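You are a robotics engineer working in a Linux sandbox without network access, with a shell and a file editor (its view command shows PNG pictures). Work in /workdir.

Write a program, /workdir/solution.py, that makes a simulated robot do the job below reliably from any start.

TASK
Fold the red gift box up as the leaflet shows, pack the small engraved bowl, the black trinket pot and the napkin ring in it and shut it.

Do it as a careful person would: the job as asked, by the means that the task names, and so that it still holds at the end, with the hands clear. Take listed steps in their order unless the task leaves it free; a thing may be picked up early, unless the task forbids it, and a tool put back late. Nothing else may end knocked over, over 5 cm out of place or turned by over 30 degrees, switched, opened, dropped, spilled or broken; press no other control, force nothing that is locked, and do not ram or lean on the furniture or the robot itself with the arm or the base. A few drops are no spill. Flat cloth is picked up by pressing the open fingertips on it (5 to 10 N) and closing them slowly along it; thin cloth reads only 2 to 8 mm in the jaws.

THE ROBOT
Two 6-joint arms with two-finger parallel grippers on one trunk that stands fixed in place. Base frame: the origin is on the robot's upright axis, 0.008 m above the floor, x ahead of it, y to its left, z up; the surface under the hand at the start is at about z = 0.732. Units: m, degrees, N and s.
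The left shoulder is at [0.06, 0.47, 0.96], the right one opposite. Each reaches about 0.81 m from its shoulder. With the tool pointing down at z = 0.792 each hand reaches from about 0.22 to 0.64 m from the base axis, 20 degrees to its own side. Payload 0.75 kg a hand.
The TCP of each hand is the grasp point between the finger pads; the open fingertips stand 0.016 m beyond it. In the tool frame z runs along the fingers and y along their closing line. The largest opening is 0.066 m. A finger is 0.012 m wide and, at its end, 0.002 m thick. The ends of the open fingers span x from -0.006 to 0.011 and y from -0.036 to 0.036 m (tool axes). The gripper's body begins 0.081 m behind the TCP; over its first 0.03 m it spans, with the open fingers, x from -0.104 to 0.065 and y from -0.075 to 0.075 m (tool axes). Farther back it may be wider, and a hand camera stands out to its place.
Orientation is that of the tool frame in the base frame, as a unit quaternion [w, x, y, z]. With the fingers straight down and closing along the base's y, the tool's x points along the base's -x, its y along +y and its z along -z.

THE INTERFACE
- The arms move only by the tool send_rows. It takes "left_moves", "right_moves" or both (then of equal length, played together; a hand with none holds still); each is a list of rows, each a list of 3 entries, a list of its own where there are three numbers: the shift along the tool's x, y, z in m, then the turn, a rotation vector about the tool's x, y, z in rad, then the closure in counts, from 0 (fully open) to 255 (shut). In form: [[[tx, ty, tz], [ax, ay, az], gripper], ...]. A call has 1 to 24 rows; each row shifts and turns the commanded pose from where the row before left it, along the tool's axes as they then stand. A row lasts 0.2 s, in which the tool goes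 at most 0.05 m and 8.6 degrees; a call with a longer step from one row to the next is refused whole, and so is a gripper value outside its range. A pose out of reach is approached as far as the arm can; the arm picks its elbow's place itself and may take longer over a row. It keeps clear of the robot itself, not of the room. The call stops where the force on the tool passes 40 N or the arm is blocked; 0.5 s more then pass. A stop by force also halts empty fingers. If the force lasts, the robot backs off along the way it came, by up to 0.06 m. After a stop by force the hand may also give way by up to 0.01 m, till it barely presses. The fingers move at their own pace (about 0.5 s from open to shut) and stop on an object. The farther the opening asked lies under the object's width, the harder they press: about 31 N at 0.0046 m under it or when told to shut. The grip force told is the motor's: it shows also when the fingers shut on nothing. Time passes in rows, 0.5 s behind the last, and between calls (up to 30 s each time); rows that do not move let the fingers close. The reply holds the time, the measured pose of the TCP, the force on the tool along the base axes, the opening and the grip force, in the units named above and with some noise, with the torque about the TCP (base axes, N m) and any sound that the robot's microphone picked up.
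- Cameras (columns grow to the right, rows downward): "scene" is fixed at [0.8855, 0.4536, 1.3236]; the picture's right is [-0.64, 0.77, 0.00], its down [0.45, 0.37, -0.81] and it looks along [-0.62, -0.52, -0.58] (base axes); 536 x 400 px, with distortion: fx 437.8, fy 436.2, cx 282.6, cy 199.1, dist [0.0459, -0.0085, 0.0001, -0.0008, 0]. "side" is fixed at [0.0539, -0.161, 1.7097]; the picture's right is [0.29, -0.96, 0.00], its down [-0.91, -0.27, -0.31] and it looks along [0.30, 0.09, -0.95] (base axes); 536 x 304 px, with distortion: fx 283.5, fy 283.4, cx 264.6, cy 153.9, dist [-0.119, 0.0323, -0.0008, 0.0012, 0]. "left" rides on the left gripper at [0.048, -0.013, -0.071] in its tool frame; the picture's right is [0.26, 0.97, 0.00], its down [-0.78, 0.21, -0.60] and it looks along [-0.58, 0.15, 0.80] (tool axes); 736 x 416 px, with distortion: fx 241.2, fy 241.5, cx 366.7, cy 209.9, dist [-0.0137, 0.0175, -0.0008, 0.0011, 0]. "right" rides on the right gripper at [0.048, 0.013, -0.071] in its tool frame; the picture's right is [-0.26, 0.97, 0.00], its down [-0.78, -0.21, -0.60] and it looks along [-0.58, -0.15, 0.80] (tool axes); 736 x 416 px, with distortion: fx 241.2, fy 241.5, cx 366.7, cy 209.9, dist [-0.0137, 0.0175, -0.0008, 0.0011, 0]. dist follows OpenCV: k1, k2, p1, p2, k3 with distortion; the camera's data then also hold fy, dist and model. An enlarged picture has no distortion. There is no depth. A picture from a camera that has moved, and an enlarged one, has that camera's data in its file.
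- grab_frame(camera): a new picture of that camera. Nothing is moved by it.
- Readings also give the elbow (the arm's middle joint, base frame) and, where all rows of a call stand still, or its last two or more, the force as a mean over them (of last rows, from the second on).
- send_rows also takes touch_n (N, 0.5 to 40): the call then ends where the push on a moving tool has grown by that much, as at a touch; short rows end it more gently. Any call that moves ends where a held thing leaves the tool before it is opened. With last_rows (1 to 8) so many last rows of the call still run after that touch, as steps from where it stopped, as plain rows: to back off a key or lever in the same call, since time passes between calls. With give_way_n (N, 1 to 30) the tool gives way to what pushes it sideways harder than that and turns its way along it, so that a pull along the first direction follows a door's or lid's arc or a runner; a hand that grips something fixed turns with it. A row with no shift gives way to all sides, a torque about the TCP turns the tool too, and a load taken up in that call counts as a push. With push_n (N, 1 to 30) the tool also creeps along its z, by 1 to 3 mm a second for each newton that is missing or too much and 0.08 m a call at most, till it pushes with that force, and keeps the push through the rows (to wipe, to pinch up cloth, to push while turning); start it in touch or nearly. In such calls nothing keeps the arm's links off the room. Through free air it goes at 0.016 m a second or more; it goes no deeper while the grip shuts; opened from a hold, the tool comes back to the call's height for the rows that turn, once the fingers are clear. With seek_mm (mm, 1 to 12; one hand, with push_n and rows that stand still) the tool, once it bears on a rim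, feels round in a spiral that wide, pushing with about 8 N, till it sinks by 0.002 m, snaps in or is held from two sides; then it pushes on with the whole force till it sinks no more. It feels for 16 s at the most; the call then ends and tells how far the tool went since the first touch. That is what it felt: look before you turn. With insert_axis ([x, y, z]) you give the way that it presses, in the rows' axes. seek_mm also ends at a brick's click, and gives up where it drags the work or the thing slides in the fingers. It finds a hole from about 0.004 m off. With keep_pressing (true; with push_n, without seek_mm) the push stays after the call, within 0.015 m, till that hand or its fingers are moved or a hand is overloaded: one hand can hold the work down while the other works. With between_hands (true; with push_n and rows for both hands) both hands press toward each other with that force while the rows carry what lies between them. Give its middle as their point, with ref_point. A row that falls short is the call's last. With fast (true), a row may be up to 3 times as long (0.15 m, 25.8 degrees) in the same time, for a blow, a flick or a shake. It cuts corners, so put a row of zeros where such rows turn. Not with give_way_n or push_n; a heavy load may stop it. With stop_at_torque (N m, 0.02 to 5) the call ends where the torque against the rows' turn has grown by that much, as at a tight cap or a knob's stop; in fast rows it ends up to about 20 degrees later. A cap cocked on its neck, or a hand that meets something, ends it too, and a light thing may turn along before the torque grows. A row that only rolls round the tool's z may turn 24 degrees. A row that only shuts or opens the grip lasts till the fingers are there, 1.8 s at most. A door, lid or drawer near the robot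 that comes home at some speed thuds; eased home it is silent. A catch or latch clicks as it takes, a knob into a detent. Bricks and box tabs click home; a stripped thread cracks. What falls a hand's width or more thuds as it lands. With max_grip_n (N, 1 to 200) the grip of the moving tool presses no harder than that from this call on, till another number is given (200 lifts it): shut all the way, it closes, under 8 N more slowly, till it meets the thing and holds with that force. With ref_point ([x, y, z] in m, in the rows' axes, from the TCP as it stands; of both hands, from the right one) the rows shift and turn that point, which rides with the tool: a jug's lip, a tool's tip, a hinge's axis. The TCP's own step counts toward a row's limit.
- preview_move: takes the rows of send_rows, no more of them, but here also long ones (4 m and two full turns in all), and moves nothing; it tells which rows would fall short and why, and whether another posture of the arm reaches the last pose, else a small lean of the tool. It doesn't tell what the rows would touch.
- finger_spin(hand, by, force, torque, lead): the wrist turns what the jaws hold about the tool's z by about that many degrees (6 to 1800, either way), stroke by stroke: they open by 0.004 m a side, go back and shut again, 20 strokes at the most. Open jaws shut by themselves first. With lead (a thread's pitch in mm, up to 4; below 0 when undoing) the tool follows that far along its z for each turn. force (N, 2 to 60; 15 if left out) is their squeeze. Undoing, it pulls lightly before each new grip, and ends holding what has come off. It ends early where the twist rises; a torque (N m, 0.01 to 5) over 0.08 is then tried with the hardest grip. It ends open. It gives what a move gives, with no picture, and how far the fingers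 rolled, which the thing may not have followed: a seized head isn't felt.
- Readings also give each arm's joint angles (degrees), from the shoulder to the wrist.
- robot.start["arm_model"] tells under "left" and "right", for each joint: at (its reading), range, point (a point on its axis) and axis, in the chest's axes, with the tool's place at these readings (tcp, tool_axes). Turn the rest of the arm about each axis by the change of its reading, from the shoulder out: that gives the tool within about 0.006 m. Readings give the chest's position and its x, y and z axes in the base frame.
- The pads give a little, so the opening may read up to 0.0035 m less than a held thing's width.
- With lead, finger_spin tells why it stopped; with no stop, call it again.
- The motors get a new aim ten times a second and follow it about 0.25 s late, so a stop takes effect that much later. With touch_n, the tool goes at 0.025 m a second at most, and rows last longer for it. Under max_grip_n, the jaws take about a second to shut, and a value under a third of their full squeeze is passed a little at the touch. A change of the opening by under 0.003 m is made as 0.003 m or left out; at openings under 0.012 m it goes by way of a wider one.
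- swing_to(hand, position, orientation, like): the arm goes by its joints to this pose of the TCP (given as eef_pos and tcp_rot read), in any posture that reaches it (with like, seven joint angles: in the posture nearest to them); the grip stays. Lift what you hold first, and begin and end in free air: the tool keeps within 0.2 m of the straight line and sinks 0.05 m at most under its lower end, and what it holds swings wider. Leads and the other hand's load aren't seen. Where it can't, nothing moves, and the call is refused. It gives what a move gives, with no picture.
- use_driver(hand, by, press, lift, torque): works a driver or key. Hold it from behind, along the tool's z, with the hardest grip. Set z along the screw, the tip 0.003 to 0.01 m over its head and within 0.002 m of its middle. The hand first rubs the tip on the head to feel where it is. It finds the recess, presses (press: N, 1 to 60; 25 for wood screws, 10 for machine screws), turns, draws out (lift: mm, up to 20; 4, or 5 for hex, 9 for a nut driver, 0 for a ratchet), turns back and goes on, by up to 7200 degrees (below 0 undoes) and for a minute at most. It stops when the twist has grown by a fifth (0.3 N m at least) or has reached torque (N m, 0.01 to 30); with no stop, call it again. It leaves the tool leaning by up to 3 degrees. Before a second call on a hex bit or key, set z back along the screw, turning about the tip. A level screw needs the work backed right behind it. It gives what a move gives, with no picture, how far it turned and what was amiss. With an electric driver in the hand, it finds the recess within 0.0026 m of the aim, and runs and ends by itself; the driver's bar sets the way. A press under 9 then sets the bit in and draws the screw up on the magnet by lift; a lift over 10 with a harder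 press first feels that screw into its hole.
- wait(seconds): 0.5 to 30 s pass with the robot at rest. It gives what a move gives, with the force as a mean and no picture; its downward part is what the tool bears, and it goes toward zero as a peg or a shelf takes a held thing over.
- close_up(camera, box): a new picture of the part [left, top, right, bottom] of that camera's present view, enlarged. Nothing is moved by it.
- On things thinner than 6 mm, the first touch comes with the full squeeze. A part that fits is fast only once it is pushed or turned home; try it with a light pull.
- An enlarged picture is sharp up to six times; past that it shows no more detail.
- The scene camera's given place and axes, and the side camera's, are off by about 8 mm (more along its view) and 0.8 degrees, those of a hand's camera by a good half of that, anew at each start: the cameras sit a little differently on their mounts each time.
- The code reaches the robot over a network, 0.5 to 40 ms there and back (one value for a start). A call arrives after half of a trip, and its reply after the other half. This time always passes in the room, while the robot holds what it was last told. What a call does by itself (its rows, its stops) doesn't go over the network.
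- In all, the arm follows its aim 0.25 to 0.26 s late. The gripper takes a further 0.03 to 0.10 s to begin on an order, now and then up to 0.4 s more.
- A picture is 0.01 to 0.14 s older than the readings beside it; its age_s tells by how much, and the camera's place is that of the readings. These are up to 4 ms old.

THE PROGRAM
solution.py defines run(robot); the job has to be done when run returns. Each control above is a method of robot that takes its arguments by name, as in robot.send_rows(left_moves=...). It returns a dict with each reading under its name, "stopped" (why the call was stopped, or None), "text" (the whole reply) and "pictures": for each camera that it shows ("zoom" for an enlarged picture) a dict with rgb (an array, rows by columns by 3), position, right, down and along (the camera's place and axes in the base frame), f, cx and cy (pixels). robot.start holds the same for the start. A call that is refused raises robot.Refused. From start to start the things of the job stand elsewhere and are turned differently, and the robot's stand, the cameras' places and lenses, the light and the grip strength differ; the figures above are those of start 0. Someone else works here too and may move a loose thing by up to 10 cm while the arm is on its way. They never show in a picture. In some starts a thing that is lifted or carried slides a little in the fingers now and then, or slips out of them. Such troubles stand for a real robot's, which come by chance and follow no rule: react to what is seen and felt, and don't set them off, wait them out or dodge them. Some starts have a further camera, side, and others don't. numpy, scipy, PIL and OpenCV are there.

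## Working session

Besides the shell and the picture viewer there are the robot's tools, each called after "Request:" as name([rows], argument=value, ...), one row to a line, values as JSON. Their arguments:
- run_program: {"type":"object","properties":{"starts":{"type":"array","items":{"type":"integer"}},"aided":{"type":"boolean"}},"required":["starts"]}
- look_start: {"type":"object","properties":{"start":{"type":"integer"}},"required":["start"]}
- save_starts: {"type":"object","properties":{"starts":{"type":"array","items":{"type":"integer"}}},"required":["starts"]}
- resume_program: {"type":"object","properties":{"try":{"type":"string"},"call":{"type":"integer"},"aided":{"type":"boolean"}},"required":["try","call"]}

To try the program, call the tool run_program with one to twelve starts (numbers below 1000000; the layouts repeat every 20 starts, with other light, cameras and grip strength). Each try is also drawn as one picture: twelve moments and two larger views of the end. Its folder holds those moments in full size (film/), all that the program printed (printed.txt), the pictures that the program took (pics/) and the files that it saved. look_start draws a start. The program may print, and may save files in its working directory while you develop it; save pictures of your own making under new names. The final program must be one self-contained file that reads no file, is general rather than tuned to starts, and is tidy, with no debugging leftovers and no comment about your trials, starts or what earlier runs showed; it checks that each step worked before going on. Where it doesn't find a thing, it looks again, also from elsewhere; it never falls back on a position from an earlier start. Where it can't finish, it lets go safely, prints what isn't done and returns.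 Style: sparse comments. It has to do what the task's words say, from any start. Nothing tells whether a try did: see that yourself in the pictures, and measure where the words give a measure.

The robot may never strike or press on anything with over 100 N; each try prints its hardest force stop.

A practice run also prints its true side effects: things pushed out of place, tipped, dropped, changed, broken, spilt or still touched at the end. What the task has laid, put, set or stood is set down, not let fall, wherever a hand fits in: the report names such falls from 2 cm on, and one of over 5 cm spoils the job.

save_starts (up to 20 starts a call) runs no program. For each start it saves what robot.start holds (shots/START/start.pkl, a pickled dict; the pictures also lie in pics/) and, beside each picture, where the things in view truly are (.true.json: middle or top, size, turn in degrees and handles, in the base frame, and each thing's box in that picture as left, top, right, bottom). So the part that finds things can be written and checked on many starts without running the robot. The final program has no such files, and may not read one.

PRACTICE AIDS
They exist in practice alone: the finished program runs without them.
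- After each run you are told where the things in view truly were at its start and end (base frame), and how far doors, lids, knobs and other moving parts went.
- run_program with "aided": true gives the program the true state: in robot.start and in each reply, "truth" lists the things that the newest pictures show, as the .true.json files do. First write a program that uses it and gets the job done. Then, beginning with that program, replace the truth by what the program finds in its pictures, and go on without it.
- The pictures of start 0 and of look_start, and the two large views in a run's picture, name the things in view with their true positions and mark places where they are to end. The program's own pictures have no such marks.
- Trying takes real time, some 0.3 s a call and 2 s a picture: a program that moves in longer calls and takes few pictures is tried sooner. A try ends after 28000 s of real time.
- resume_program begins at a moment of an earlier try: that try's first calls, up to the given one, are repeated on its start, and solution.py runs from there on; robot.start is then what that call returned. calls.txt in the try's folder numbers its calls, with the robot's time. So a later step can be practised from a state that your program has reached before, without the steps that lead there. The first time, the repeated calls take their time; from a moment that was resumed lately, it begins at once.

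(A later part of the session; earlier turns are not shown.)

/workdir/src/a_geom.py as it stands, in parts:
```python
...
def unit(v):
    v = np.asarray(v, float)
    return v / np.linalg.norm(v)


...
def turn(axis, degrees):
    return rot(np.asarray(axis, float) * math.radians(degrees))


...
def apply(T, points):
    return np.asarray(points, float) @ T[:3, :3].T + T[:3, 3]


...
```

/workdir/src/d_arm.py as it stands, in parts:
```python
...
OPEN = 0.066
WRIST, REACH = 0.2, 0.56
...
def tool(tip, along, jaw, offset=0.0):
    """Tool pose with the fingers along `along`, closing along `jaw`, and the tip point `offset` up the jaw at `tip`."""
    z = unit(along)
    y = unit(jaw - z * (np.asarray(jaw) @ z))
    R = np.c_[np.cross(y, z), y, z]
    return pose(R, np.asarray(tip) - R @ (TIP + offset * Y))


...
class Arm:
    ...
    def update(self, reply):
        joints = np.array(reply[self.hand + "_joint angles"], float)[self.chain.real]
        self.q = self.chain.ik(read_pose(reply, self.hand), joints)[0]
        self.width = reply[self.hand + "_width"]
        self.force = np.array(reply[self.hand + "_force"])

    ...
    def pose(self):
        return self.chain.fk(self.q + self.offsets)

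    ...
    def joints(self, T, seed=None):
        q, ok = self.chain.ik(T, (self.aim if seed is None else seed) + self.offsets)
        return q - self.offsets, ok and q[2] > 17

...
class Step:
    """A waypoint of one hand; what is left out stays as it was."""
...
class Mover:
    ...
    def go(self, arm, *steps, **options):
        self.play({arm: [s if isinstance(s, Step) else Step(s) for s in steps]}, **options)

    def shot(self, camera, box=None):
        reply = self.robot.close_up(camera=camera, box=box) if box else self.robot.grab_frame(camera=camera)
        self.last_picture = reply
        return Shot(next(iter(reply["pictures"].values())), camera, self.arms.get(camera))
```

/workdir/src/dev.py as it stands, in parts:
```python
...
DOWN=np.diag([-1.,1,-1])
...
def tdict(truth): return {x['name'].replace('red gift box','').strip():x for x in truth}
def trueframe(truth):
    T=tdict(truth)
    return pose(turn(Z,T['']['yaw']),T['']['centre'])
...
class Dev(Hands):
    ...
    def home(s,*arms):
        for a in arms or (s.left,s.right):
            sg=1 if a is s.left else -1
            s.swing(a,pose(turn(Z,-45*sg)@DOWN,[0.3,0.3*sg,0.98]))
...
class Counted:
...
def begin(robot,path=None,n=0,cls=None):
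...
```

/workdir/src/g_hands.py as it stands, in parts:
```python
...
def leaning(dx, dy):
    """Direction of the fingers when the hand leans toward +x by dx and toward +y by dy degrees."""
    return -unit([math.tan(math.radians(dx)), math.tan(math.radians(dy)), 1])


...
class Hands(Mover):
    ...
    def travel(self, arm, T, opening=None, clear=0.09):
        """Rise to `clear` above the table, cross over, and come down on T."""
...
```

View /tmp/a.png

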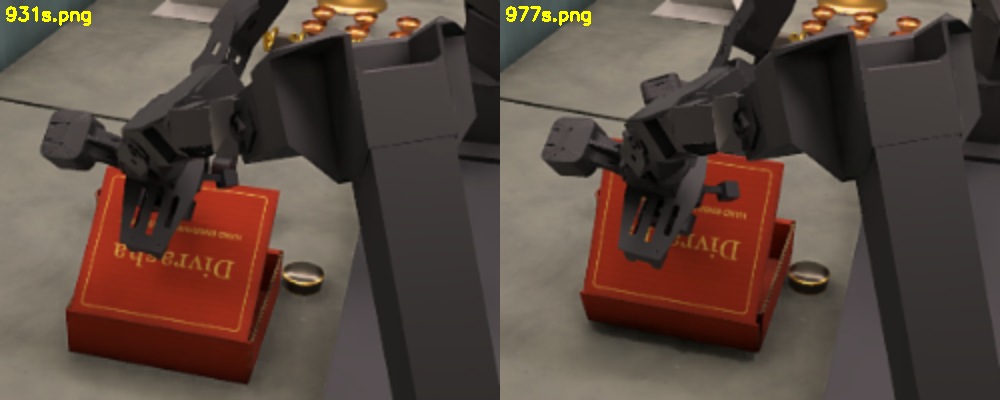

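```bash
cd /workdir && python3 - <<'E'
import json,glob
for n in range(20):
    d={}
    for f in glob.glob(f'shots/{n}/pics/*.true.json'):
        for t in json.load(open(f))['things']: d[t['name']]=t
    b=d['red gift box']
    print(n,[round(c*100) for c in b['centre'][:2]],b['yaw'],*[f"{k.split()[-1]}{[round(c*100) for c in t['centre'][:2]]}".replace(' ','') for k,t in sorted(d.items()) if 'gift' not in k and 'centre' in t])
E
cat > src/x.py <<'E'
from dev import *  # BUILD-DROP
def run(robot):
    dry=getattr(robot,'dry',False) is True
    s=begin(robot) if dry else Dev(Counted(robot)); L,R=s.left,s.right; out={'truth':{}}
    s.frame=trueframe(robot.start['truth']); z=s.frame[2,3]
    def grab(tag,a):
        if dry: return
        sh=s.shot(a.hand); out.setdefault(tag,[]).append((a.hand,s.last_picture['pictures'][a.hand],a.q.copy())); out['truth'].update(tdict(s.last_picture['truth']))
    out['truth'].update(tdict(robot.start['truth'])); s.home()
    for a,p,lean,jaw in((L,(.27,.36,.97),(0,0),Y),(L,(.27,.22,.97),(22,0),Y),(L,(.27,.1,.97),(0,8),Y),(L,(.27,.3,.97),(0,0),Y),(R,(.27,-.3,.97),(25,0),Y),(R,(.27,-.08,.97),(20,-10),Y),(R,(.38,-.12,.93),(0,10),X),(R,(.3,-.3,.97),(0,0),Y),(R,(.38,-.36,.95),(0,-18),-X)):
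        s.go(a,Step(tool(p,leaning(*lean),jaw),speed=.04),Step(),Step()); grab('survey',a)
    s.go(R,Step(tool((.3,-.3,.95),-Z,Y),speed=.04))
    for k in('small engraved bowl','black trinket pot','napkin ring'):
        if k not in out['truth']: print('unseen',k); continue
        c=np.array(out['truth'][k]['centre']); c[2]=z; d=unit((c-R.shoulder)*[1,1,0])
        for back,h in((.045,.1),(0,.06)):
            for lean in range(0,50,3):
                T=tool(c-back*d+h*Z,turn(np.cross(d,Z),lean)@-Z,np.cross(Z,d))
                if np.linalg.norm(apply(T,-WRIST*Z)-R.shoulder)<.55: break
            s.travel(R,T,OPEN,clear=.1); s.go(R,Step()); grab(k,R)
    s.home(R); c=s.frame[:3,3]
    for a,sg in((R,-1),(L,1)):
        for yaw,lean,dy,hz in ((-90,20,.16,.2),(-30,15,.06,.2),(20,15,.1,.16),(-140,15,.08,.15),(-70,35,.1,.12),(-60,0,.15,.16)):
            p=np.array([np.clip(c[0]-.02,.3,.36),sg*max(sg*c[1],-.06)+sg*dy,z+hz]); d=unit((p-a.shoulder)*[1,1,0])
            for extra in range(0,60,5):
                T=pose(turn(np.cross(d,Z),lean+extra)@turn(Z,yaw*sg)@DOWN,p)
                q,ok=a.joints(T)
                if ok and q[2]>30: break
            s.go(a,Step(T,speed=.04),Step(),Step()); grab('cal',a)
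        s.go(a,Step(pose(turn(Z,-45*sg)@DOWN,[0.3,0.3*sg,0.95]),speed=.04))
    if not dry: out['start']=dict(robot.start); pickle.dump(out,open('survey.pkl','wb'))
E
./b 'range(20)' q | grep -v rows
```

```text
0 [30, 0] -30.0 pot[31,-26] ring[48,-27] bowl[30,-36]
1 [40, 25] -5.0 pot[45,-4] leaflet[74,25] ring[55,-14] bowl[32,-11]
2 [28, 7] 25.0 pot[35,-17] ring[53,-17] bowl[28,-23]
3 [36, 4] 23.0 pot[55,-19] ring[32,-28] bowl[29,-18]
4 [42, 16] 16.0 pot[41,-12] ring[62,-8] bowl[30,-18]
5 [38, 13] 20.0 pot[52,-18] ring[53,-9] bowl[33,-20]
6 [38, 12] -1.0 pot[47,-17] ring[58,-6] bowl[38,-15]
7 [43, 13] 0.0 pot[47,-15] ring[61,-10] bowl[38,-14]
8 [41, 11] 15.0 pot[50,-21] ring[38,-24] bowl[29,-18]
9 [42, 12] -10.0 pot[46,-28] ring[51,-19] bowl[38,-18]
10 [34, 13] 20.0 pot[42,-21] ring[54,-5] bowl[27,-15]
11 [42, 0] -14.0 pot[23,-18] ring[50,-29] bowl[32,-31]
12 [38, -1] 2.0 pot[56,-16] ring[42,-26] bowl[30,-26]
13 [37, 8] -2.0 pot[42,-20] ring[53,-12] bowl[27,-17]
14 [44, 10] -1.0 pot[30,-11] ring[47,-23] bowl[60,-13]
15 [37, -1] -10.0 pot[54,-32] ring[54,-22] bowl[39,-32]
16 [35, 19] -2.0 pot[56,-23] ring[49,-6] bowl[31,-20]
17 [44, 6] 3.0 pot[31,-16] ring[61,-18] bowl[28,-26]
18 [32, 14] 7.0 pot[31,-17] ring[42,-16] bowl[33,-30]
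19 [26, 21] 4.0 pot[37,-17] leaflet[65,22] ring[32,-9] bowl[46,0]
1 k (most recent call last):
  File "/workdir/tools/dry.py", line 56, in dry
    try: G['run'](m)
         ~~~~~~~~^^^
  File "solution.py", line 1034, in run
    s.go(a,Step(T,speed=.04),Step(),Step()); grab('cal',a)
    ~~~~^^^^^^^^^^^^^^^^^^^^^^^^^^^^^^^^^^^
  File "solution.py", line 399, in go
    self.play({arm: [s if isinstance(s, Step) else Step(s) for s in steps]}, **options)
    ~~~~~~~~~^^^^^^^^^^^^^^^^^^^^^^^^^^^^^^^^^^^^^^^^^^^^^^^^^^^^^^^^^^^^^^^^^^^^^^^^^^
  File "solution.py", line 371, in play
    track[-1][arm] = arm.lead_to(between(a, b, s), arm.press), arm.opening
                     ~~~~~~~~~~~^^^^^^^^^^^^^^^^^^^^^^^^^^^^^
  File "/workdir/tools/dry.py", line 52, in hook
    r=orig(a,T,f); cnt[0]+=1
  File "solution.py", line 309, in lead_to
    raise Failed(f"the {self.hand} arm can't reach {np.round(T[:3, 3], 3)}")
sol.Failed: the left arm can't reach [0.4 0.3 0.9]
```

Request:
run_program(starts=[100,102,104,112,113,114,115,116,119], aided=true)

```text
start 100: the program ran to its end; ended at 91 s after 68 calls; force stops 0; side effects: none; picture: runs/068_start100/film.png
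truly, at the start (base frame, m): red gift box middle [0.295, 0.002, 0.733], turned -30.0 degrees; small engraved bowl middle [0.301, -0.364, 0.745], turned 70.0 degrees; red gift box inside top [0.295, 0.003, 0.735], turned -30.0 degrees; black trinket pot middle [0.313, -0.259, 0.744], turned -58.0 degrees; napkin ring middle [0.485, -0.27, 0.744], turned -1.0 degrees; red gift box back wall middle [0.351, 0.1, 0.733], turned to -0.0 degrees (shut 90.0, open 0.0); red gift box right side middle [0.401, -0.06, 0.733], turned to 0.0 degrees (shut 90.0, open 0.0); red gift box right back ear middle [0.457, 0.038, 0.733], turned to 0.0 degrees (shut 90.0, open 0.0); red gift box left side middle [0.188, 0.063, 0.733], turned to 0.0 degrees (shut 90.0, open 0.0); red gift box left back ear middle [0.244, 0.161, 0.733], turned to 0.0 degrees (shut 90.0, open 0.0); red gift box lid middle [0.405, 0.193, 0.733], turned to 0.0 degrees (shut 90.0, open 0.0); red gift box front wall middle [0.238, -0.096, 0.733], turned to -0.0 degrees (shut 90.0, open 0.0); red gift box right lid wing middle [0.504, 0.14, 0.733], turned to 0.0 degrees (shut 90.0, open 0.0); red gift box right front ear middle [0.345, -0.157, 0.733], turned to -0.0 degrees (shut 90.0, open 0.0); red gift box wall top middle [0.223, -0.122, 0.733], turned to -0.0 degrees (shut 90.0, open 0.0); red gift box inner wall middle [0.208, -0.148, 0.733], turned to -0.0 degrees (shut 90.0, open 0.0)
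truly, at the end (base frame, m): red gift box middle [0.295, 0.002, 0.733], turned -30.0 degrees; small engraved bowl middle [0.259, -0.297, 0.745], turned 71.0 degrees; red gift box inside top [0.295, 0.003, 0.735], turned -30.0 degrees; black trinket pot middle [0.313, -0.259, 0.744], turned -58.0 degrees; napkin ring middle [0.485, -0.27, 0.744], turned -1.0 degrees; red gift box left lid wing middle [0.309, 0.253, 0.733], turned to 0.0 degrees (shut 90.0, open 0.0); red gift box right front ear middle [0.345, -0.157, 0.733], turned to -0.0 degrees (shut 90.0, open 0.0); red gift box left back ear middle [0.244, 0.161, 0.733], turned to 0.0 degrees (shut 90.0, open 0.0); red gift box lid middle [0.405, 0.193, 0.733], turned to 0.0 degrees (shut 90.0, open 0.0); red gift box lid flap middle [0.457, 0.283, 0.733], turned to 0.0 degrees (shut 90.0, open 0.0); red gift box inner wall middle [0.208, -0.148, 0.733], turned to -0.0 degrees (shut 90.0, open 0.0); red gift box wall top middle [0.223, -0.122, 0.733], turned to -0.0 degrees (shut 90.0, open 0.0); red gift box back wall middle [0.351, 0.1, 0.733], turned to -0.0 degrees (shut 90.0, open 0.0); red gift box front wall middle [0.238, -0.096, 0.733], turned to -0.0 degrees (shut 90.0, open 0.0); red gift box right side middle [0.401, -0.06, 0.733], turned to 0.0 degrees (shut 90.0, open 0.0); red gift box right lid wing middle [0.504, 0.14, 0.733], turned to 0.0 degrees (shut 90.0, open 0.0)
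truly, parts that move: red gift box back wall turns from 90 (shut) to 0 (open) degrees: -0 at the start, -0 to -0 on the way, -0 at the end; red gift box right side turns from 90 (shut) to 0 (open) degrees: 0 at the start, 0 to 0 on the way, 0 at the end; red gift box right back ear turns from 90 (shut) to 0 (open) degrees: 0 at the start, 0 to 0 on the way, 0 at the end; red gift box left side turns from 90 (shut) to 0 (open) degrees: 0 at the start, 0 to 0 on the way, 0 at the end; red gift box left back ear turns from 90 (shut) to 0 (open) degrees: 0 at the start, 0 to 0 on the way, 0 at the end; red gift box lid turns from 90 (shut) to 0 (open) degrees: 0 at the start, 0 to 0 on the way, 0 at the end; red gift box front wall turns from 90 (shut) to 0 (open) degrees: -0 at the start, -0 to -0 on the way, -0 at the end; red gift box right lid wing turns from 90 (shut) to 0 (open) degrees: 0 at the start, 0 to 0 on the way, 0 at the end

start 102: the program ran to its end; ended at 92 s after 68 calls; force stops 0; side effects: none; picture: runs/068_start102/film.png
truly, at the start (base frame, m): red gift box middle [0.28, 0.073, 0.733], turned 25.0 degrees; small engraved bowl middle [0.276, -0.232, 0.744], turned -70.0 degrees; red gift box inside top [0.28, 0.074, 0.735], turned 25.0 degrees; black trinket pot middle [0.346, -0.168, 0.744], turned -177.0 degrees; napkin ring middle [0.534, -0.166, 0.744], turned -121.0 degrees; red gift box inner wall middle [0.354, -0.083, 0.733], turned to -0.0 degrees (shut 90.0, open 0.0); red gift box right side middle [0.391, 0.126, 0.733], turned to 0.0 degrees (shut 90.0, open 0.0); red gift box wall top middle [0.342, -0.056, 0.733], turned to -0.0 degrees (shut 90.0, open 0.0); red gift box right front ear middle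 [0.44, 0.024, 0.733], turned to -0.0 degrees (shut 90.0, open 0.0); red gift box right back ear middle [0.343, 0.227, 0.733], turned to 0.0 degrees (shut 90.0, open 0.0); red gift box front wall middle [0.329, -0.029, 0.733], turned to -0.0 degrees (shut 90.0, open 0.0); red gift box back wall middle [0.232, 0.175, 0.733], turned to -0.0 degrees (shut 90.0, open 0.0); red gift box left front ear middle [0.218, -0.082, 0.733], turned to -0.0 degrees (shut 90.0, open 0.0); red gift box left side middle [0.169, 0.02, 0.733], turned to 0.0 degrees (shut 90.0, open 0.0); red gift box right lid wing middle [0.285, 0.324, 0.733], turned to 0.0 degrees (shut 90.0, open 0.0); red gift box lid middle [0.185, 0.273, 0.733], turned to -0.0 degrees (shut 90.0, open 0.0)
truly, at the end (base frame, m): red gift box middle [0.28, 0.073, 0.733], turned 25.0 degrees; small engraved bowl middle [0.276, -0.232, 0.744], turned -70.0 degrees; red gift box inside top [0.28, 0.074, 0.735], turned 25.0 degrees; black trinket pot middle [0.346, -0.168, 0.744], turned -177.0 degrees; napkin ring middle [0.534, -0.166, 0.744], turned -121.0 degrees; red gift box right lid wing middle [0.285, 0.324, 0.733], turned to 0.0 degrees (shut 90.0, open 0.0); red gift box right back ear middle [0.343, 0.227, 0.733], turned to 0.0 degrees (shut 90.0, open 0.0); red gift box lid middle [0.185, 0.273, 0.733], turned to -0.0 degrees (shut 90.0, open 0.0); red gift box back wall middle [0.232, 0.175, 0.733], turned to -0.0 degrees (shut 90.0, open 0.0); red gift box lid flap middle [0.141, 0.366, 0.733], turned to 0.0 degrees (shut 90.0, open 0.0); red gift box right side middle [0.391, 0.126, 0.733], turned to 0.0 degrees (shut 90.0, open 0.0); red gift box inner wall middle [0.354, -0.083, 0.733], turned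 to -0.0 degrees (shut 90.0, open 0.0); red gift box left front ear middle [0.218, -0.082, 0.733], turned to -0.0 degrees (shut 90.0, open 0.0); red gift box wall top middle [0.342, -0.056, 0.733], turned to -0.0 degrees (shut 90.0, open 0.0); red gift box front wall middle [0.329, -0.029, 0.733], turned to -0.0 degrees (shut 90.0, open 0.0); leaflet middle [0.645, 0.235, 0.864], turned -97.0 degrees
truly, parts that move: red gift box inner wall turns from 90 (shut) to 0 (open) degrees: -0 at the start, -0 to -0 on the way, -0 at the end; red gift box right side turns from 90 (shut) to 0 (open) degrees: 0 at the start, 0 to 0 on the way, 0 at the end; red gift box wall top turns from 90 (shut) to 0 (open) degrees: -0 at the start, -0 to -0 on the way, -0 at the end; red gift box right front ear turns from 90 (shut) to 0 (open) degrees: -0 at the start, -0 to -0 on the way, -0 at the end; red gift box right back ear turns from 90 (shut) to 0 (open) degrees: 0 at the start, 0 to 0 on the way, 0 at the end; red gift box front wall turns from 90 (shut) to 0 (open) degrees: -0 at the start, -0 to -0 on the way, -0 at the end; red gift box back wall turns from 90 (shut) to 0 (open) degrees: -0 at the start, -0 to -0 on the way, -0 at the end; red gift box left front ear turns from 90 (shut) to 0 (open) degrees: -0 at the start, -0 to -0 on the way, -0 at the end

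start 104: the program ran to its end; ended at 93 s after 68 calls; force stops 0; side effects: none; picture: runs/068_start104/film.png
truly, at the start (base frame, m): red gift box middle [0.415, 0.158, 0.745], turned 16.0 degrees; small engraved bowl middle [0.299, -0.177, 0.756], turned -69.0 degrees; red gift box inside top [0.414, 0.16, 0.746], turned 16.0 degrees; black trinket pot middle [0.413, -0.122, 0.754], turned -136.0 degrees; napkin ring middle [0.62, -0.077, 0.755], turned -170.0 degrees; red gift box inner wall middle [0.462, -0.008, 0.745], turned to -0.0 degrees (shut 90.0, open 0.0); red gift box left front ear middle [0.327, 0.016, 0.745], turned to -0.0 degrees (shut 90.0, open 0.0); red gift box wall top middle [0.454, 0.02, 0.745], turned to -0.0 degrees (shut 90.0, open 0.0); red gift box front wall middle [0.446, 0.049, 0.745], turned to -0.0 degrees (shut 90.0, open 0.0); red gift box left side middle [0.296, 0.124, 0.745], turned to 0.0 degrees (shut 90.0, open 0.0); red gift box left back ear middle [0.265, 0.232, 0.745], turned to 0.0 degrees (shut 90.0, open 0.0); red gift box back wall middle [0.384, 0.267, 0.745], turned to -0.0 degrees (shut 90.0, open 0.0); red gift box left lid wing middle [0.245, 0.343, 0.745], turned to 0.0 degrees (shut 90.0, open 0.0); red gift box lid middle [0.354, 0.371, 0.745], turned to 0.0 degrees (shut 90.0, open 0.0); red gift box right front ear middle [0.564, 0.084, 0.745], turned to -0.0 degrees (shut 90.0, open 0.0); red gift box right side middle [0.533, 0.192, 0.745], turned to 0.0 degrees (shut 90.0, open 0.0)
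truly, at the end (base frame, m): red gift box middle [0.415, 0.158, 0.745], turned 16.0 degrees; small engraved bowl middle [0.299, -0.177, 0.756], turned -69.0 degrees; red gift box inside top [0.414, 0.16, 0.746], turned 16.0 degrees; black trinket pot middle [0.413, -0.122, 0.754], turned -136.0 degrees; napkin ring middle [0.62, -0.077, 0.755], turned -170.0 degrees; red gift box left lid wing middle [0.245, 0.343, 0.745], turned to 0.0 degrees (shut 90.0, open 0.0); red gift box left back ear middle [0.265, 0.232, 0.745], turned to 0.0 degrees (shut 90.0, open 0.0); red gift box back wall middle [0.384, 0.267, 0.745], turned to -0.0 degrees (shut 90.0, open 0.0); red gift box lid middle [0.354, 0.371, 0.745], turned to 0.0 degrees (shut 90.0, open 0.0); red gift box lid flap middle [0.325, 0.47, 0.745], turned to 0.0 degrees (shut 90.0, open 0.0); red gift box left side middle [0.296, 0.124, 0.745], turned to 0.0 degrees (shut 90.0, open 0.0); red gift box right lid wing middle [0.461, 0.405, 0.745], turned to 0.0 degrees (shut 90.0, open 0.0); red gift box right back ear middle [0.502, 0.3, 0.745], turned to 0.0 degrees (shut 90.0, open 0.0); red gift box right side middle [0.533, 0.192, 0.745], turned to 0.0 degrees (shut 90.0, open 0.0); red gift box left front ear middle [0.327, 0.016, 0.745], turned to -0.0 degrees (shut 90.0, open 0.0); red gift box front wall middle [0.446, 0.049, 0.745], turned to -0.0 degrees (shut 90.0, open 0.0)
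truly, parts that move: red gift box inner wall turns from 90 (shut) to 0 (open) degrees: -0 at the start, -0 to -0 on the way, -0 at the end; red gift box left front ear turns from 90 (shut) to 0 (open) degrees: -0 at the start, -0 to -0 on the way, -0 at the end; red gift box wall top turns from 90 (shut) to 0 (open) degrees: -0 at the start, -0 to -0 on the way, -0 at the end; red gift box front wall turns from 90 (shut) to 0 (open) degrees: -0 at the start, -0 to -0 on the way, -0 at the end; red gift box left side turns from 90 (shut) to 0 (open) degrees: 0 at the start, 0 to 0 on the way, 0 at the end; red gift box left back ear turns from 90 (shut) to 0 (open) degrees: 0 at the start, 0 to 0 on the way, 0 at the end; red gift box back wall turns from 90 (shut) to 0 (open) degrees: -0 at the start, -0 to -0 on the way, -0 at the end; red gift box left lid wing turns from 90 (shut) to 0 (open) degrees: 0 at the start, 0 to 0 on the way, 0 at the end

start 112: the program ran to its end; ended at 94 s after 68 calls; force stops 0; side effects: none; picture: runs/068_start112/film.png
truly, at the start (base frame, m): red gift box middle [0.377, -0.009, 0.747], turned 2.0 degrees; small engraved bowl middle [0.304, -0.256, 0.758], turned -94.0 degrees; red gift box inside top [0.377, -0.007, 0.749], turned 2.0 degrees; black trinket pot middle [0.556, -0.155, 0.758], turned 83.0 degrees; napkin ring middle [0.416, -0.265, 0.757], turned -2.0 degrees; red gift box back wall middle [0.373, 0.105, 0.747], turned to -0.0 degrees (shut 90.0, open 0.0); red gift box left back ear middle [0.25, 0.1, 0.747], turned to 0.0 degrees (shut 90.0, open 0.0); red gift box left side middle [0.254, -0.013, 0.747], turned to 0.0 degrees (shut 90.0, open 0.0); red gift box lid middle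 [0.369, 0.213, 0.747], turned to 0.0 degrees (shut 90.0, open 0.0); red gift box right back ear middle [0.496, 0.108, 0.747], turned to 0.0 degrees (shut 90.0, open 0.0); red gift box left lid wing middle [0.257, 0.212, 0.747], turned to 0.0 degrees (shut 90.0, open 0.0); red gift box right side middle [0.5, -0.004, 0.747], turned to 0.0 degrees (shut 90.0, open 0.0); red gift box right lid wing middle [0.482, 0.22, 0.747], turned to 0.0 degrees (shut 90.0, open 0.0); red gift box front wall middle [0.381, -0.122, 0.747], turned to -0.0 degrees (shut 90.0, open 0.0); red gift box left front ear middle [0.258, -0.125, 0.747], turned to -0.0 degrees (shut 90.0, open 0.0); red gift box lid flap middle [0.366, 0.316, 0.747], turned to 0.0 degrees (shut 90.0, open 0.0)
truly, at the end (base frame, m): red gift box middle [0.377, -0.009, 0.747], turned 2.0 degrees; small engraved bowl middle [0.304, -0.256, 0.758], turned -94.0 degrees; red gift box inside top [0.377, -0.007, 0.749], turned 2.0 degrees; black trinket pot middle [0.556, -0.155, 0.758], turned 83.0 degrees; napkin ring middle [0.416, -0.265, 0.757], turned -2.0 degrees; red gift box lid flap middle [0.366, 0.316, 0.747], turned to 0.0 degrees (shut 90.0, open 0.0); red gift box left lid wing middle [0.257, 0.212, 0.747], turned to 0.0 degrees (shut 90.0, open 0.0); red gift box lid middle [0.369, 0.213, 0.747], turned to 0.0 degrees (shut 90.0, open 0.0); red gift box inner wall middle [0.383, -0.181, 0.747], turned to -0.0 degrees (shut 90.0, open 0.0); red gift box wall top middle [0.382, -0.152, 0.747], turned to -0.0 degrees (shut 90.0, open 0.0); red gift box left front ear middle [0.258, -0.125, 0.747], turned to -0.0 degrees (shut 90.0, open 0.0); red gift box front wall middle [0.381, -0.122, 0.747],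 turned to -0.0 degrees (shut 90.0, open 0.0); red gift box right lid wing middle [0.482, 0.22, 0.747], turned to 0.0 degrees (shut 90.0, open 0.0); red gift box left back ear middle [0.25, 0.1, 0.747], turned to 0.0 degrees (shut 90.0, open 0.0); red gift box back wall middle [0.373, 0.105, 0.747], turned to -0.0 degrees (shut 90.0, open 0.0); leaflet middle [0.618, 0.286, 0.878], turned -70.0 degrees
truly, parts that move: red gift box back wall turns from 90 (shut) to 0 (open) degrees: -0 at the start, -0 to -0 on the way, -0 at the end; red gift box left back ear turns from 90 (shut) to 0 (open) degrees: 0 at the start, 0 to 0 on the way, 0 at the end; red gift box left side turns from 90 (shut) to 0 (open) degrees: 0 at the start, 0 to 0 on the way, 0 at the end; red gift box lid turns from 90 (shut) to 0 (open) degrees: 0 at the start, 0 to 0 on the way, 0 at the end; red gift box right back ear turns from 90 (shut) to 0 (open) degrees: 0 at the start, 0 to 0 on the way, 0 at the end; red gift box left lid wing turns from 90 (shut) to 0 (open) degrees: 0 at the start, 0 to 0 on the way, 0 at the end; red gift box right side turns from 90 (shut) to 0 (open) degrees: 0 at the start, 0 to 0 on the way, 0 at the end; red gift box right lid wing turns from 90 (shut) to 0 (open) degrees: 0 at the start, 0 to 0 on the way, 0 at the end

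start 113: the program ran to its end; ended at 93 s after 68 calls; force stops 0; side effects: none; picture: runs/068_start113/film.png
truly, at the start (base frame, m): red gift box middle [0.368, 0.084, 0.75], turned -2.0 degrees; small engraved bowl middle [0.269, -0.174, 0.76], turned -54.0 degrees; red gift box inside top [0.368, 0.085, 0.751], turned -2.0 degrees; black trinket pot middle [0.421, -0.197, 0.76], turned -34.0 degrees; napkin ring middle [0.528, -0.121, 0.76], turned 5.0 degrees; red gift box left side middle [0.245, 0.087, 0.75], turned to 0.0 degrees (shut 90.0, open 0.0); red gift box left front ear middle [0.242, -0.026, 0.75], turned to -0.0 degrees (shut 90.0, open 0.0); red gift box left back ear middle [0.248, 0.199, 0.75], turned to 0.0 degrees (shut 90.0, open 0.0); red gift box front wall middle [0.365, -0.03, 0.75], turned to -0.0 degrees (shut 90.0, open 0.0); red gift box back wall middle [0.371, 0.197, 0.75], turned to -0.0 degrees (shut 90.0, open 0.0); red gift box wall top middle [0.364, -0.06, 0.75], turned to -0.0 degrees (shut 90.0, open 0.0); red gift box inner wall middle [0.363, -0.089, 0.75], turned to -0.0 degrees (shut 90.0, open 0.0); red gift box right side middle [0.491, 0.08, 0.75], turned to 0.0 degrees (shut 90.0, open 0.0); red gift box left lid wing middle [0.261, 0.311, 0.75], turned to 0.0 degrees (shut 90.0, open 0.0); red gift box right front ear middle [0.487, -0.032, 0.75], turned to -0.0 degrees (shut 90.0, open 0.0); red gift box lid middle [0.374, 0.305, 0.75], turned to 0.0 degrees (shut 90.0, open 0.0)
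truly, at the end (base frame, m): red gift box middle [0.368, 0.084, 0.75], turned -2.0 degrees; small engraved bowl middle [0.269, -0.174, 0.76], turned -54.0 degrees; red gift box inside top [0.368, 0.085, 0.751], turned -2.0 degrees; black trinket pot middle [0.421, -0.197, 0.76], turned -34.0 degrees; napkin ring middle [0.528, -0.121, 0.76], turned 5.0 degrees; red gift box left lid wing middle [0.261, 0.311, 0.75], turned to 0.0 degrees (shut 90.0, open 0.0); red gift box lid middle [0.374, 0.305, 0.75], turned to 0.0 degrees (shut 90.0, open 0.0); red gift box left back ear middle [0.248, 0.199, 0.75], turned to 0.0 degrees (shut 90.0, open 0.0); red gift box back wall middle [0.371, 0.197, 0.75], turned to -0.0 degrees (shut 90.0, open 0.0); red gift box lid flap middle [0.377, 0.408, 0.75], turned to 0.0 degrees (shut 90.0, open 0.0); red gift box right lid wing middle [0.487, 0.305, 0.75], turned to 0.0 degrees (shut 90.0, open 0.0); red gift box left side middle [0.245, 0.087, 0.75], turned to 0.0 degrees (shut 90.0, open 0.0); red gift box right back ear middle [0.494, 0.193, 0.75], turned to 0.0 degrees (shut 90.0, open 0.0); red gift box inner wall middle [0.363, -0.089, 0.75], turned to -0.0 degrees (shut 90.0, open 0.0); red gift box wall top middle [0.364, -0.06, 0.75], turned to -0.0 degrees (shut 90.0, open 0.0); red gift box front wall middle [0.365, -0.03, 0.75], turned to -0.0 degrees (shut 90.0, open 0.0)
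truly, parts that move: red gift box left side turns from 90 (shut) to 0 (open) degrees: 0 at the start, 0 to 0 on the way, 0 at the end; red gift box left front ear turns from 90 (shut) to 0 (open) degrees: -0 at the start, -0 to -0 on the way, -0 at the end; red gift box left back ear turns from 90 (shut) to 0 (open) degrees: 0 at the start, 0 to 0 on the way, 0 at the end; red gift box front wall turns from 90 (shut) to 0 (open) degrees: -0 at the start, -0 to -0 on the way, -0 at the end; red gift box back wall turns from 90 (shut) to 0 (open) degrees: -0 at the start, -0 to -0 on the way, -0 at the end; red gift box wall top turns from 90 (shut) to 0 (open) degrees: -0 at the start, -0 to -0 on the way, -0 at the end; red gift box inner wall turns from 90 (shut) to 0 (open) degrees: -0 at the start, -0 to -0 on the way, -0 at the end; red gift box right side turns from 90 (shut) to 0 (open) degrees: 0 at the start, 0 to 0 on the way, 0 at the end

start 114: the program ran to its end; ended at 93 s after 68 calls; force stops 0; side effects: none; picture: runs/068_start114/film.png
truly, at the start (base frame, m): red gift box middle [0.437, 0.097, 0.745], turned -1.0 degrees; small engraved bowl middle [0.596, -0.129, 0.755], turned 17.0 degrees; red gift box inside top [0.437, 0.099, 0.747], turned -1.0 degrees; black trinket pot middle [0.297, -0.114, 0.756], turned -153.0 degrees; napkin ring middle [0.47, -0.234, 0.755], turned -134.0 degrees; red gift box left side middle [0.314, 0.1, 0.745], turned to 0.0 degrees (shut 90.0, open 0.0); red gift box left front ear middle [0.312, -0.013, 0.745], turned to -0.0 degrees (shut 90.0, open 0.0); red gift box left back ear middle [0.317, 0.212, 0.745], turned to 0.0 degrees (shut 90.0, open 0.0); red gift box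 inner wall middle [0.433, -0.075, 0.745], turned to -0.0 degrees (shut 90.0, open 0.0); red gift box wall top middle [0.434, -0.046, 0.745], turned to -0.0 degrees (shut 90.0, open 0.0); red gift box front wall middle [0.435, -0.016, 0.745], turned to -0.0 degrees (shut 90.0, open 0.0); red gift box back wall middle [0.44, 0.21, 0.745], turned to -0.0 degrees (shut 90.0, open 0.0); red gift box left lid wing middle [0.33, 0.324, 0.745], turned to 0.0 degrees (shut 90.0, open 0.0); red gift box right side middle [0.56, 0.094, 0.745], turned to 0.0 degrees (shut 90.0, open 0.0); red gift box right front ear middle [0.558, -0.018, 0.745], turned to -0.0 degrees (shut 90.0, open 0.0); red gift box lid middle [0.442, 0.318, 0.745], turned to 0.0 degrees (shut 90.0, open 0.0)
truly, at the end (base frame, m): red gift box middle [0.437, 0.097, 0.745], turned -1.0 degrees; small engraved bowl middle [0.596, -0.129, 0.755], turned 17.0 degrees; red gift box inside top [0.437, 0.099, 0.747], turned -1.0 degrees; black trinket pot middle [0.297, -0.114, 0.756], turned -153.0 degrees; napkin ring middle [0.47, -0.234, 0.755], turned -134.0 degrees; red gift box left lid wing middle [0.33, 0.324, 0.745], turned to 0.0 degrees (shut 90.0, open 0.0); red gift box left back ear middle [0.317, 0.212, 0.745], turned to 0.0 degrees (shut 90.0, open 0.0); red gift box lid middle [0.442, 0.318, 0.745], turned to 0.0 degrees (shut 90.0, open 0.0); red gift box back wall middle [0.44, 0.21, 0.745], turned to -0.0 degrees (shut 90.0, open 0.0); red gift box lid flap middle [0.444, 0.422, 0.745], turned to 0.0 degrees (shut 90.0, open 0.0); red gift box left side middle [0.314, 0.1, 0.745], turned to 0.0 degrees (shut 90.0, open 0.0); red gift box right lid wing middle [0.555, 0.319, 0.745],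 turned to 0.0 degrees (shut 90.0, open 0.0); red gift box inner wall middle [0.433, -0.075, 0.745], turned to -0.0 degrees (shut 90.0, open 0.0); red gift box right back ear middle [0.563, 0.207, 0.745], turned to 0.0 degrees (shut 90.0, open 0.0); red gift box left front ear middle [0.312, -0.013, 0.745], turned to -0.0 degrees (shut 90.0, open 0.0); red gift box wall top middle [0.434, -0.046, 0.745], turned to -0.0 degrees (shut 90.0, open 0.0)
truly, parts that move: red gift box left side turns from 90 (shut) to 0 (open) degrees: 0 at the start, 0 to 0 on the way, 0 at the end; red gift box left front ear turns from 90 (shut) to 0 (open) degrees: -0 at the start, -0 to -0 on the way, -0 at the end; red gift box left back ear turns from 90 (shut) to 0 (open) degrees: 0 at the start, 0 to 0 on the way, 0 at the end; red gift box inner wall turns from 90 (shut) to 0 (open) degrees: -0 at the start, -0 to -0 on the way, -0 at the end; red gift box wall top turns from 90 (shut) to 0 (open) degrees: -0 at the start, -0 to -0 on the way, -0 at the end; red gift box front wall turns from 90 (shut) to 0 (open) degrees: -0 at the start, -0 to -0 on the way, -0 at the end; red gift box back wall turns from 90 (shut) to 0 (open) degrees: -0 at the start, -0 to -0 on the way, -0 at the end; red gift box left lid wing turns from 90 (shut) to 0 (open) degrees: 0 at the start, 0 to 0 on the way, 0 at the end

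start 115: the program ran to its end; ended at 91 s after 68 calls; force stops 0; side effects: none; picture: runs/068_start115/film.png
truly, at the start (base frame, m): red gift box middle [0.373, -0.013, 0.748], turned -10.0 degrees; small engraved bowl middle [0.391, -0.323, 0.758], turned 83.0 degrees; red gift box inside top [0.373, -0.011, 0.75], turned -10.0 degrees; black trinket pot middle [0.539, -0.314, 0.759], turned 85.0 degrees; napkin ring middle [0.541, -0.225, 0.759], turned -46.0 degrees; red gift box left side middle [0.252, 0.009, 0.748], turned to 0.0 degrees (shut 90.0, open 0.0); red gift box left front ear middle [0.232, -0.102, 0.748], turned to -0.0 degrees (shut 90.0, open 0.0); red gift box left back ear middle [0.273, 0.12, 0.748], turned to 0.0 degrees (shut 90.0, open 0.0); red gift box front wall middle [0.353, -0.125, 0.748], turned to -0.0 degrees (shut 90.0, open 0.0); red gift box back wall middle [0.394, 0.098, 0.748], turned to -0.0 degrees (shut 90.0, open 0.0); red gift box wall top middle [0.347, -0.154, 0.748], turned to -0.0 degrees (shut 90.0, open 0.0); red gift box inner wall middle [0.342, -0.183, 0.748], turned to -0.0 degrees (shut 90.0, open 0.0); red gift box right side middle [0.494, -0.035, 0.748], turned to 0.0 degrees (shut 90.0, open 0.0); red gift box right front ear middle [0.474, -0.146, 0.748], turned to -0.0 degrees (shut 90.0, open 0.0); red gift box right back ear middle [0.514, 0.075, 0.748], turned to 0.0 degrees (shut 90.0, open 0.0); red gift box left lid wing middle [0.303, 0.228, 0.748], turned to 0.0 degrees (shut 90.0, open 0.0)
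truly, at the end (base frame, m): red gift box middle [0.373, -0.013, 0.748], turned -10.0 degrees; small engraved bowl middle [0.391, -0.323, 0.758], turned 83.0 degrees; red gift box inside top [0.373, -0.011, 0.75], turned -10.0 degrees; black trinket pot middle [0.539, -0.314, 0.759], turned 85.0 degrees; napkin ring middle [0.541, -0.225, 0.759], turned -46.0 degrees; red gift box left lid wing middle [0.303, 0.228, 0.748], turned to 0.0 degrees (shut 90.0, open 0.0); red gift box inner wall middle [0.342, -0.183, 0.748], turned to -0.0 degrees (shut 90.0, open 0.0); red gift box lid flap middle [0.432, 0.306, 0.748], turned to 0.0 degrees (shut 90.0, open 0.0); red gift box wall top middle [0.347, -0.154, 0.748], turned to -0.0 degrees (shut 90.0, open 0.0); red gift box lid middle [0.413, 0.205, 0.748], turned to 0.0 degrees (shut 90.0, open 0.0); red gift box front wall middle [0.353, -0.125, 0.748], turned to -0.0 degrees (shut 90.0, open 0.0); red gift box left back ear middle [0.273, 0.12, 0.748], turned to 0.0 degrees (shut 90.0, open 0.0); red gift box left front ear middle [0.232, -0.102, 0.748], turned to -0.0 degrees (shut 90.0, open 0.0); red gift box back wall middle [0.394, 0.098, 0.748], turned to -0.0 degrees (shut 90.0, open 0.0); red gift box right front ear middle [0.474, -0.146, 0.748], turned to -0.0 degrees (shut 90.0, open 0.0); red gift box right lid wing middle [0.525, 0.187, 0.748], turned to 0.0 degrees (shut 90.0, open 0.0)
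truly, parts that move: red gift box left side turns from 90 (shut) to 0 (open) degrees: 0 at the start, 0 to 0 on the way, 0 at the end; red gift box left front ear turns from 90 (shut) to 0 (open) degrees: -0 at the start, -0 to -0 on the way, -0 at the end; red gift box left back ear turns from 90 (shut) to 0 (open) degrees: 0 at the start, 0 to 0 on the way, 0 at the end; red gift box front wall turns from 90 (shut) to 0 (open) degrees: -0 at the start, -0 to -0 on the way, -0 at the end; red gift box back wall turns from 90 (shut) to 0 (open) degrees: -0 at the start, -0 to -0 on the way, -0 at the end; red gift box wall top turns from 90 (shut) to 0 (open) degrees: -0 at the start, -0 to -0 on the way, -0 at the end; red gift box inner wall turns from 90 (shut) to 0 (open) degrees: -0 at the start, -0 to -0 on the way, -0 at the end; red gift box right side turns from 90 (shut) to 0 (open) degrees: 0 at the start, 0 to 0 on the way, 0 at the end

start 116: the program ran to its end; ended at 94 s after 68 calls; force stops 0; side effects: none; picture: runs/068_start116/film.png
truly, at the start (base frame, m): red gift box middle [0.346, 0.193, 0.745], turned -2.0 degrees; small engraved bowl middle [0.309, -0.2, 0.755], turned -93.0 degrees; red gift box inside top [0.346, 0.195, 0.747], turned -2.0 degrees; black trinket pot middle [0.556, -0.229, 0.756], turned 6.0 degrees; napkin ring middle [0.494, -0.062, 0.757], turned -151.0 degrees; red gift box left front ear middle [0.219, 0.085, 0.745], turned to -0.0 degrees (shut 90.0, open 0.0); red gift box front wall middle [0.342, 0.08, 0.745], turned to -0.0 degrees (shut 90.0, open 0.0); red gift box wall top middle [0.341, 0.05, 0.745], turned to -0.0 degrees (shut 90.0, open 0.0); red gift box left side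 middle [0.223, 0.197, 0.745], turned to 0.0 degrees (shut 90.0, open 0.0); red gift box inner wall middle [0.34, 0.021, 0.745], turned to -0.0 degrees (shut 90.0, open 0.0); red gift box right front ear middle [0.465, 0.076, 0.745], turned to -0.0 degrees (shut 90.0, open 0.0); red gift box left back ear middle [0.227, 0.31, 0.745], turned to 0.0 degrees (shut 90.0, open 0.0); red gift box right side middle [0.469, 0.189, 0.745], turned to 0.0 degrees (shut 90.0, open 0.0); red gift box back wall middle [0.35, 0.306, 0.745], turned to -0.0 degrees (shut 90.0, open 0.0); red gift box right back ear middle [0.473, 0.301, 0.745], turned to 0.0 degrees (shut 90.0, open 0.0); red gift box left lid wing middle [0.241, 0.422, 0.745], turned to 0.0 degrees (shut 90.0, open 0.0)
truly, at the end (base frame, m): red gift box middle [0.346, 0.193, 0.745], turned -2.0 degrees; small engraved bowl middle [0.309, -0.2, 0.755], turned -93.0 degrees; red gift box inside top [0.346, 0.195, 0.747], turned -2.0 degrees; black trinket pot middle [0.556, -0.229, 0.756], turned 6.0 degrees; napkin ring middle [0.494, -0.062, 0.757], turned -151.0 degrees; red gift box back wall middle [0.35, 0.306, 0.745], turned to -0.0 degrees (shut 90.0, open 0.0); red gift box left back ear middle [0.227, 0.31, 0.745], turned to 0.0 degrees (shut 90.0, open 0.0); red gift box lid middle [0.354, 0.414, 0.745], turned to 0.0 degrees (shut 90.0, open 0.0); red gift box left side middle [0.223, 0.197, 0.745], turned to 0.0 degrees (shut 90.0, open 0.0); red gift box left lid wing middle [0.241, 0.422, 0.745], turned to 0.0 degrees (shut 90.0, open 0.0); red gift box right back ear middle [0.473, 0.301, 0.745], turned to 0.0 degrees (shut 90.0, open 0.0); red gift box right lid wing middle [0.466, 0.414, 0.745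], turned to 0.0 degrees (shut 90.0, open 0.0); red gift box right side middle [0.469, 0.189, 0.745], turned to 0.0 degrees (shut 90.0, open 0.0); red gift box lid flap middle [0.357, 0.518, 0.745], turned to 0.0 degrees (shut 90.0, open 0.0); red gift box front wall middle [0.342, 0.08, 0.745], turned to -0.0 degrees (shut 90.0, open 0.0); red gift box left front ear middle [0.219, 0.085, 0.745], turned to -0.0 degrees (shut 90.0, open 0.0)
truly, parts that move: red gift box left front ear turns from 90 (shut) to 0 (open) degrees: -0 at the start, -0 to -0 on the way, -0 at the end; red gift box front wall turns from 90 (shut) to 0 (open) degrees: -0 at the start, -0 to -0 on the way, -0 at the end; red gift box wall top turns from 90 (shut) to 0 (open) degrees: -0 at the start, -0 to -0 on the way, -0 at the end; red gift box left side turns from 90 (shut) to 0 (open) degrees: 0 at the start, 0 to 0 on the way, 0 at the end; red gift box inner wall turns from 90 (shut) to 0 (open) degrees: -0 at the start, -0 to -0 on the way, -0 at the end; red gift box right front ear turns from 90 (shut) to 0 (open) degrees: -0 at the start, -0 to -0 on the way, -0 at the end; red gift box left back ear turns from 90 (shut) to 0 (open) degrees: 0 at the start, 0 to 0 on the way, 0 at the end; red gift box right side turns from 90 (shut) to 0 (open) degrees: 0 at the start, 0 to 0 on the way, 0 at the end

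start 119: the program ran to its end; ended at 94 s after 68 calls; force stops 0; side effects: none; picture: runs/068_start119/film.png
truly, at the start (base frame, m): red gift box middle [0.258, 0.208, 0.735], turned 4.0 degrees; small engraved bowl middle [0.463, -0.005, 0.745], turned -161.0 degrees; red gift box inside top [0.257, 0.21, 0.736], turned 4.0 degrees; black trinket pot middle [0.371, -0.173, 0.745], turned -134.0 degrees; napkin ring middle [0.316, -0.088, 0.745], turned 36.0 degrees; red gift box right side middle [0.38, 0.217, 0.735], turned to 0.0 degrees (shut 90.0, open 0.0); red gift box right front ear middle [0.389, 0.105, 0.735], turned to -0.0 degrees (shut 90.0, open 0.0); red gift box inner wall middle [0.271, 0.036, 0.735], turned to -0.0 degrees (shut 90.0, open 0.0); red gift box right back ear middle [0.372, 0.329, 0.735], turned to 0.0 degrees (shut 90.0, open 0.0); red gift box front wall middle [0.266, 0.095, 0.735], turned to -0.0 degrees (shut 90.0, open 0.0); red gift box wall top middle [0.268, 0.065, 0.735], turned to -0.0 degrees (shut 90.0, open 0.0); leaflet middle [0.646, 0.223, 0.866], turned -87.0 degrees; red gift box back wall middle [0.249, 0.321, 0.735], turned to -0.0 degrees (shut 90.0, open 0.0); red gift box left side middle [0.135, 0.199, 0.735], turned to 0.0 degrees (shut 90.0, open 0.0); red gift box right lid wing middle [0.353, 0.441, 0.735], turned to 0.0 degrees (shut 90.0, open 0.0); red gift box left front ear middle [0.143, 0.087, 0.735], turned to -0.0 degrees (shut 90.0, open 0.0)
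truly, at the end (base frame, m): red gift box middle [0.258, 0.208, 0.735], turned 4.0 degrees; small engraved bowl middle [0.463, -0.005, 0.745], turned -161.0 degrees; red gift box inside top [0.257, 0.21, 0.736], turned 4.0 degrees; black trinket pot middle [0.371, -0.173, 0.745], turned -134.0 degrees; napkin ring middle [0.316, -0.088, 0.745], turned 36.0 degrees; red gift box back wall middle [0.249, 0.321, 0.735], turned to -0.0 degrees (shut 90.0, open 0.0); red gift box right back ear middle [0.372, 0.329, 0.735], turned to 0.0 degrees (shut 90.0, open 0.0); red gift box right side middle [0.38, 0.217, 0.735], turned to 0.0 degrees (shut 90.0, open 0.0); red gift box lid middle [0.241, 0.429, 0.735], turned to 0.0 degrees (shut 90.0, open 0.0); red gift box right lid wing middle [0.353, 0.441, 0.735], turned to 0.0 degrees (shut 90.0, open 0.0); red gift box left back ear middle [0.127, 0.311, 0.735], turned to 0.0 degrees (shut 90.0, open 0.0); red gift box left side middle [0.135, 0.199, 0.735], turned to 0.0 degrees (shut 90.0, open 0.0); red gift box front wall middle [0.266, 0.095, 0.735], turned to -0.0 degrees (shut 90.0, open 0.0); red gift box left lid wing middle [0.128, 0.424, 0.735], turned to 0.0 degrees (shut 90.0, open 0.0); red gift box right front ear middle [0.389, 0.105, 0.735], turned to -0.0 degrees (shut 90.0, open 0.0); red gift box lid flap middle [0.233, 0.532, 0.735], turned to 0.0 degrees (shut 90.0, open 0.0)
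truly, parts that move: red gift box right side turns from 90 (shut) to 0 (open) degrees: 0 at the start, 0 to 0 on the way, 0 at the end; red gift box right front ear turns from 90 (shut) to 0 (open) degrees: -0 at the start, -0 to -0 on the way, -0 at the end; red gift box inner wall turns from 90 (shut) to 0 (open) degrees: -0 at the start, -0 to -0 on the way, -0 at the end; red gift box right back ear turns from 90 (shut) to 0 (open) degrees: 0 at the start, 0 to 0 on the way, 0 at the end; red gift box front wall turns from 90 (shut) to 0 (open) degrees: -0 at the start, -0 to -0 on the way, -0 at the end; red gift box wall top turns from 90 (shut) to 0 (open) degrees: -0 at the start, -0 to -0 on the way, -0 at the end; red gift box back wall turns from 90 (shut) to 0 (open) degrees: -0 at the start, -0 to -0 on the way, -0 at the end; red gift box left side turns from 90 (shut) to 0 (open) degrees: 0 at the start, 0 to 0 on the way, 0 at the end
```

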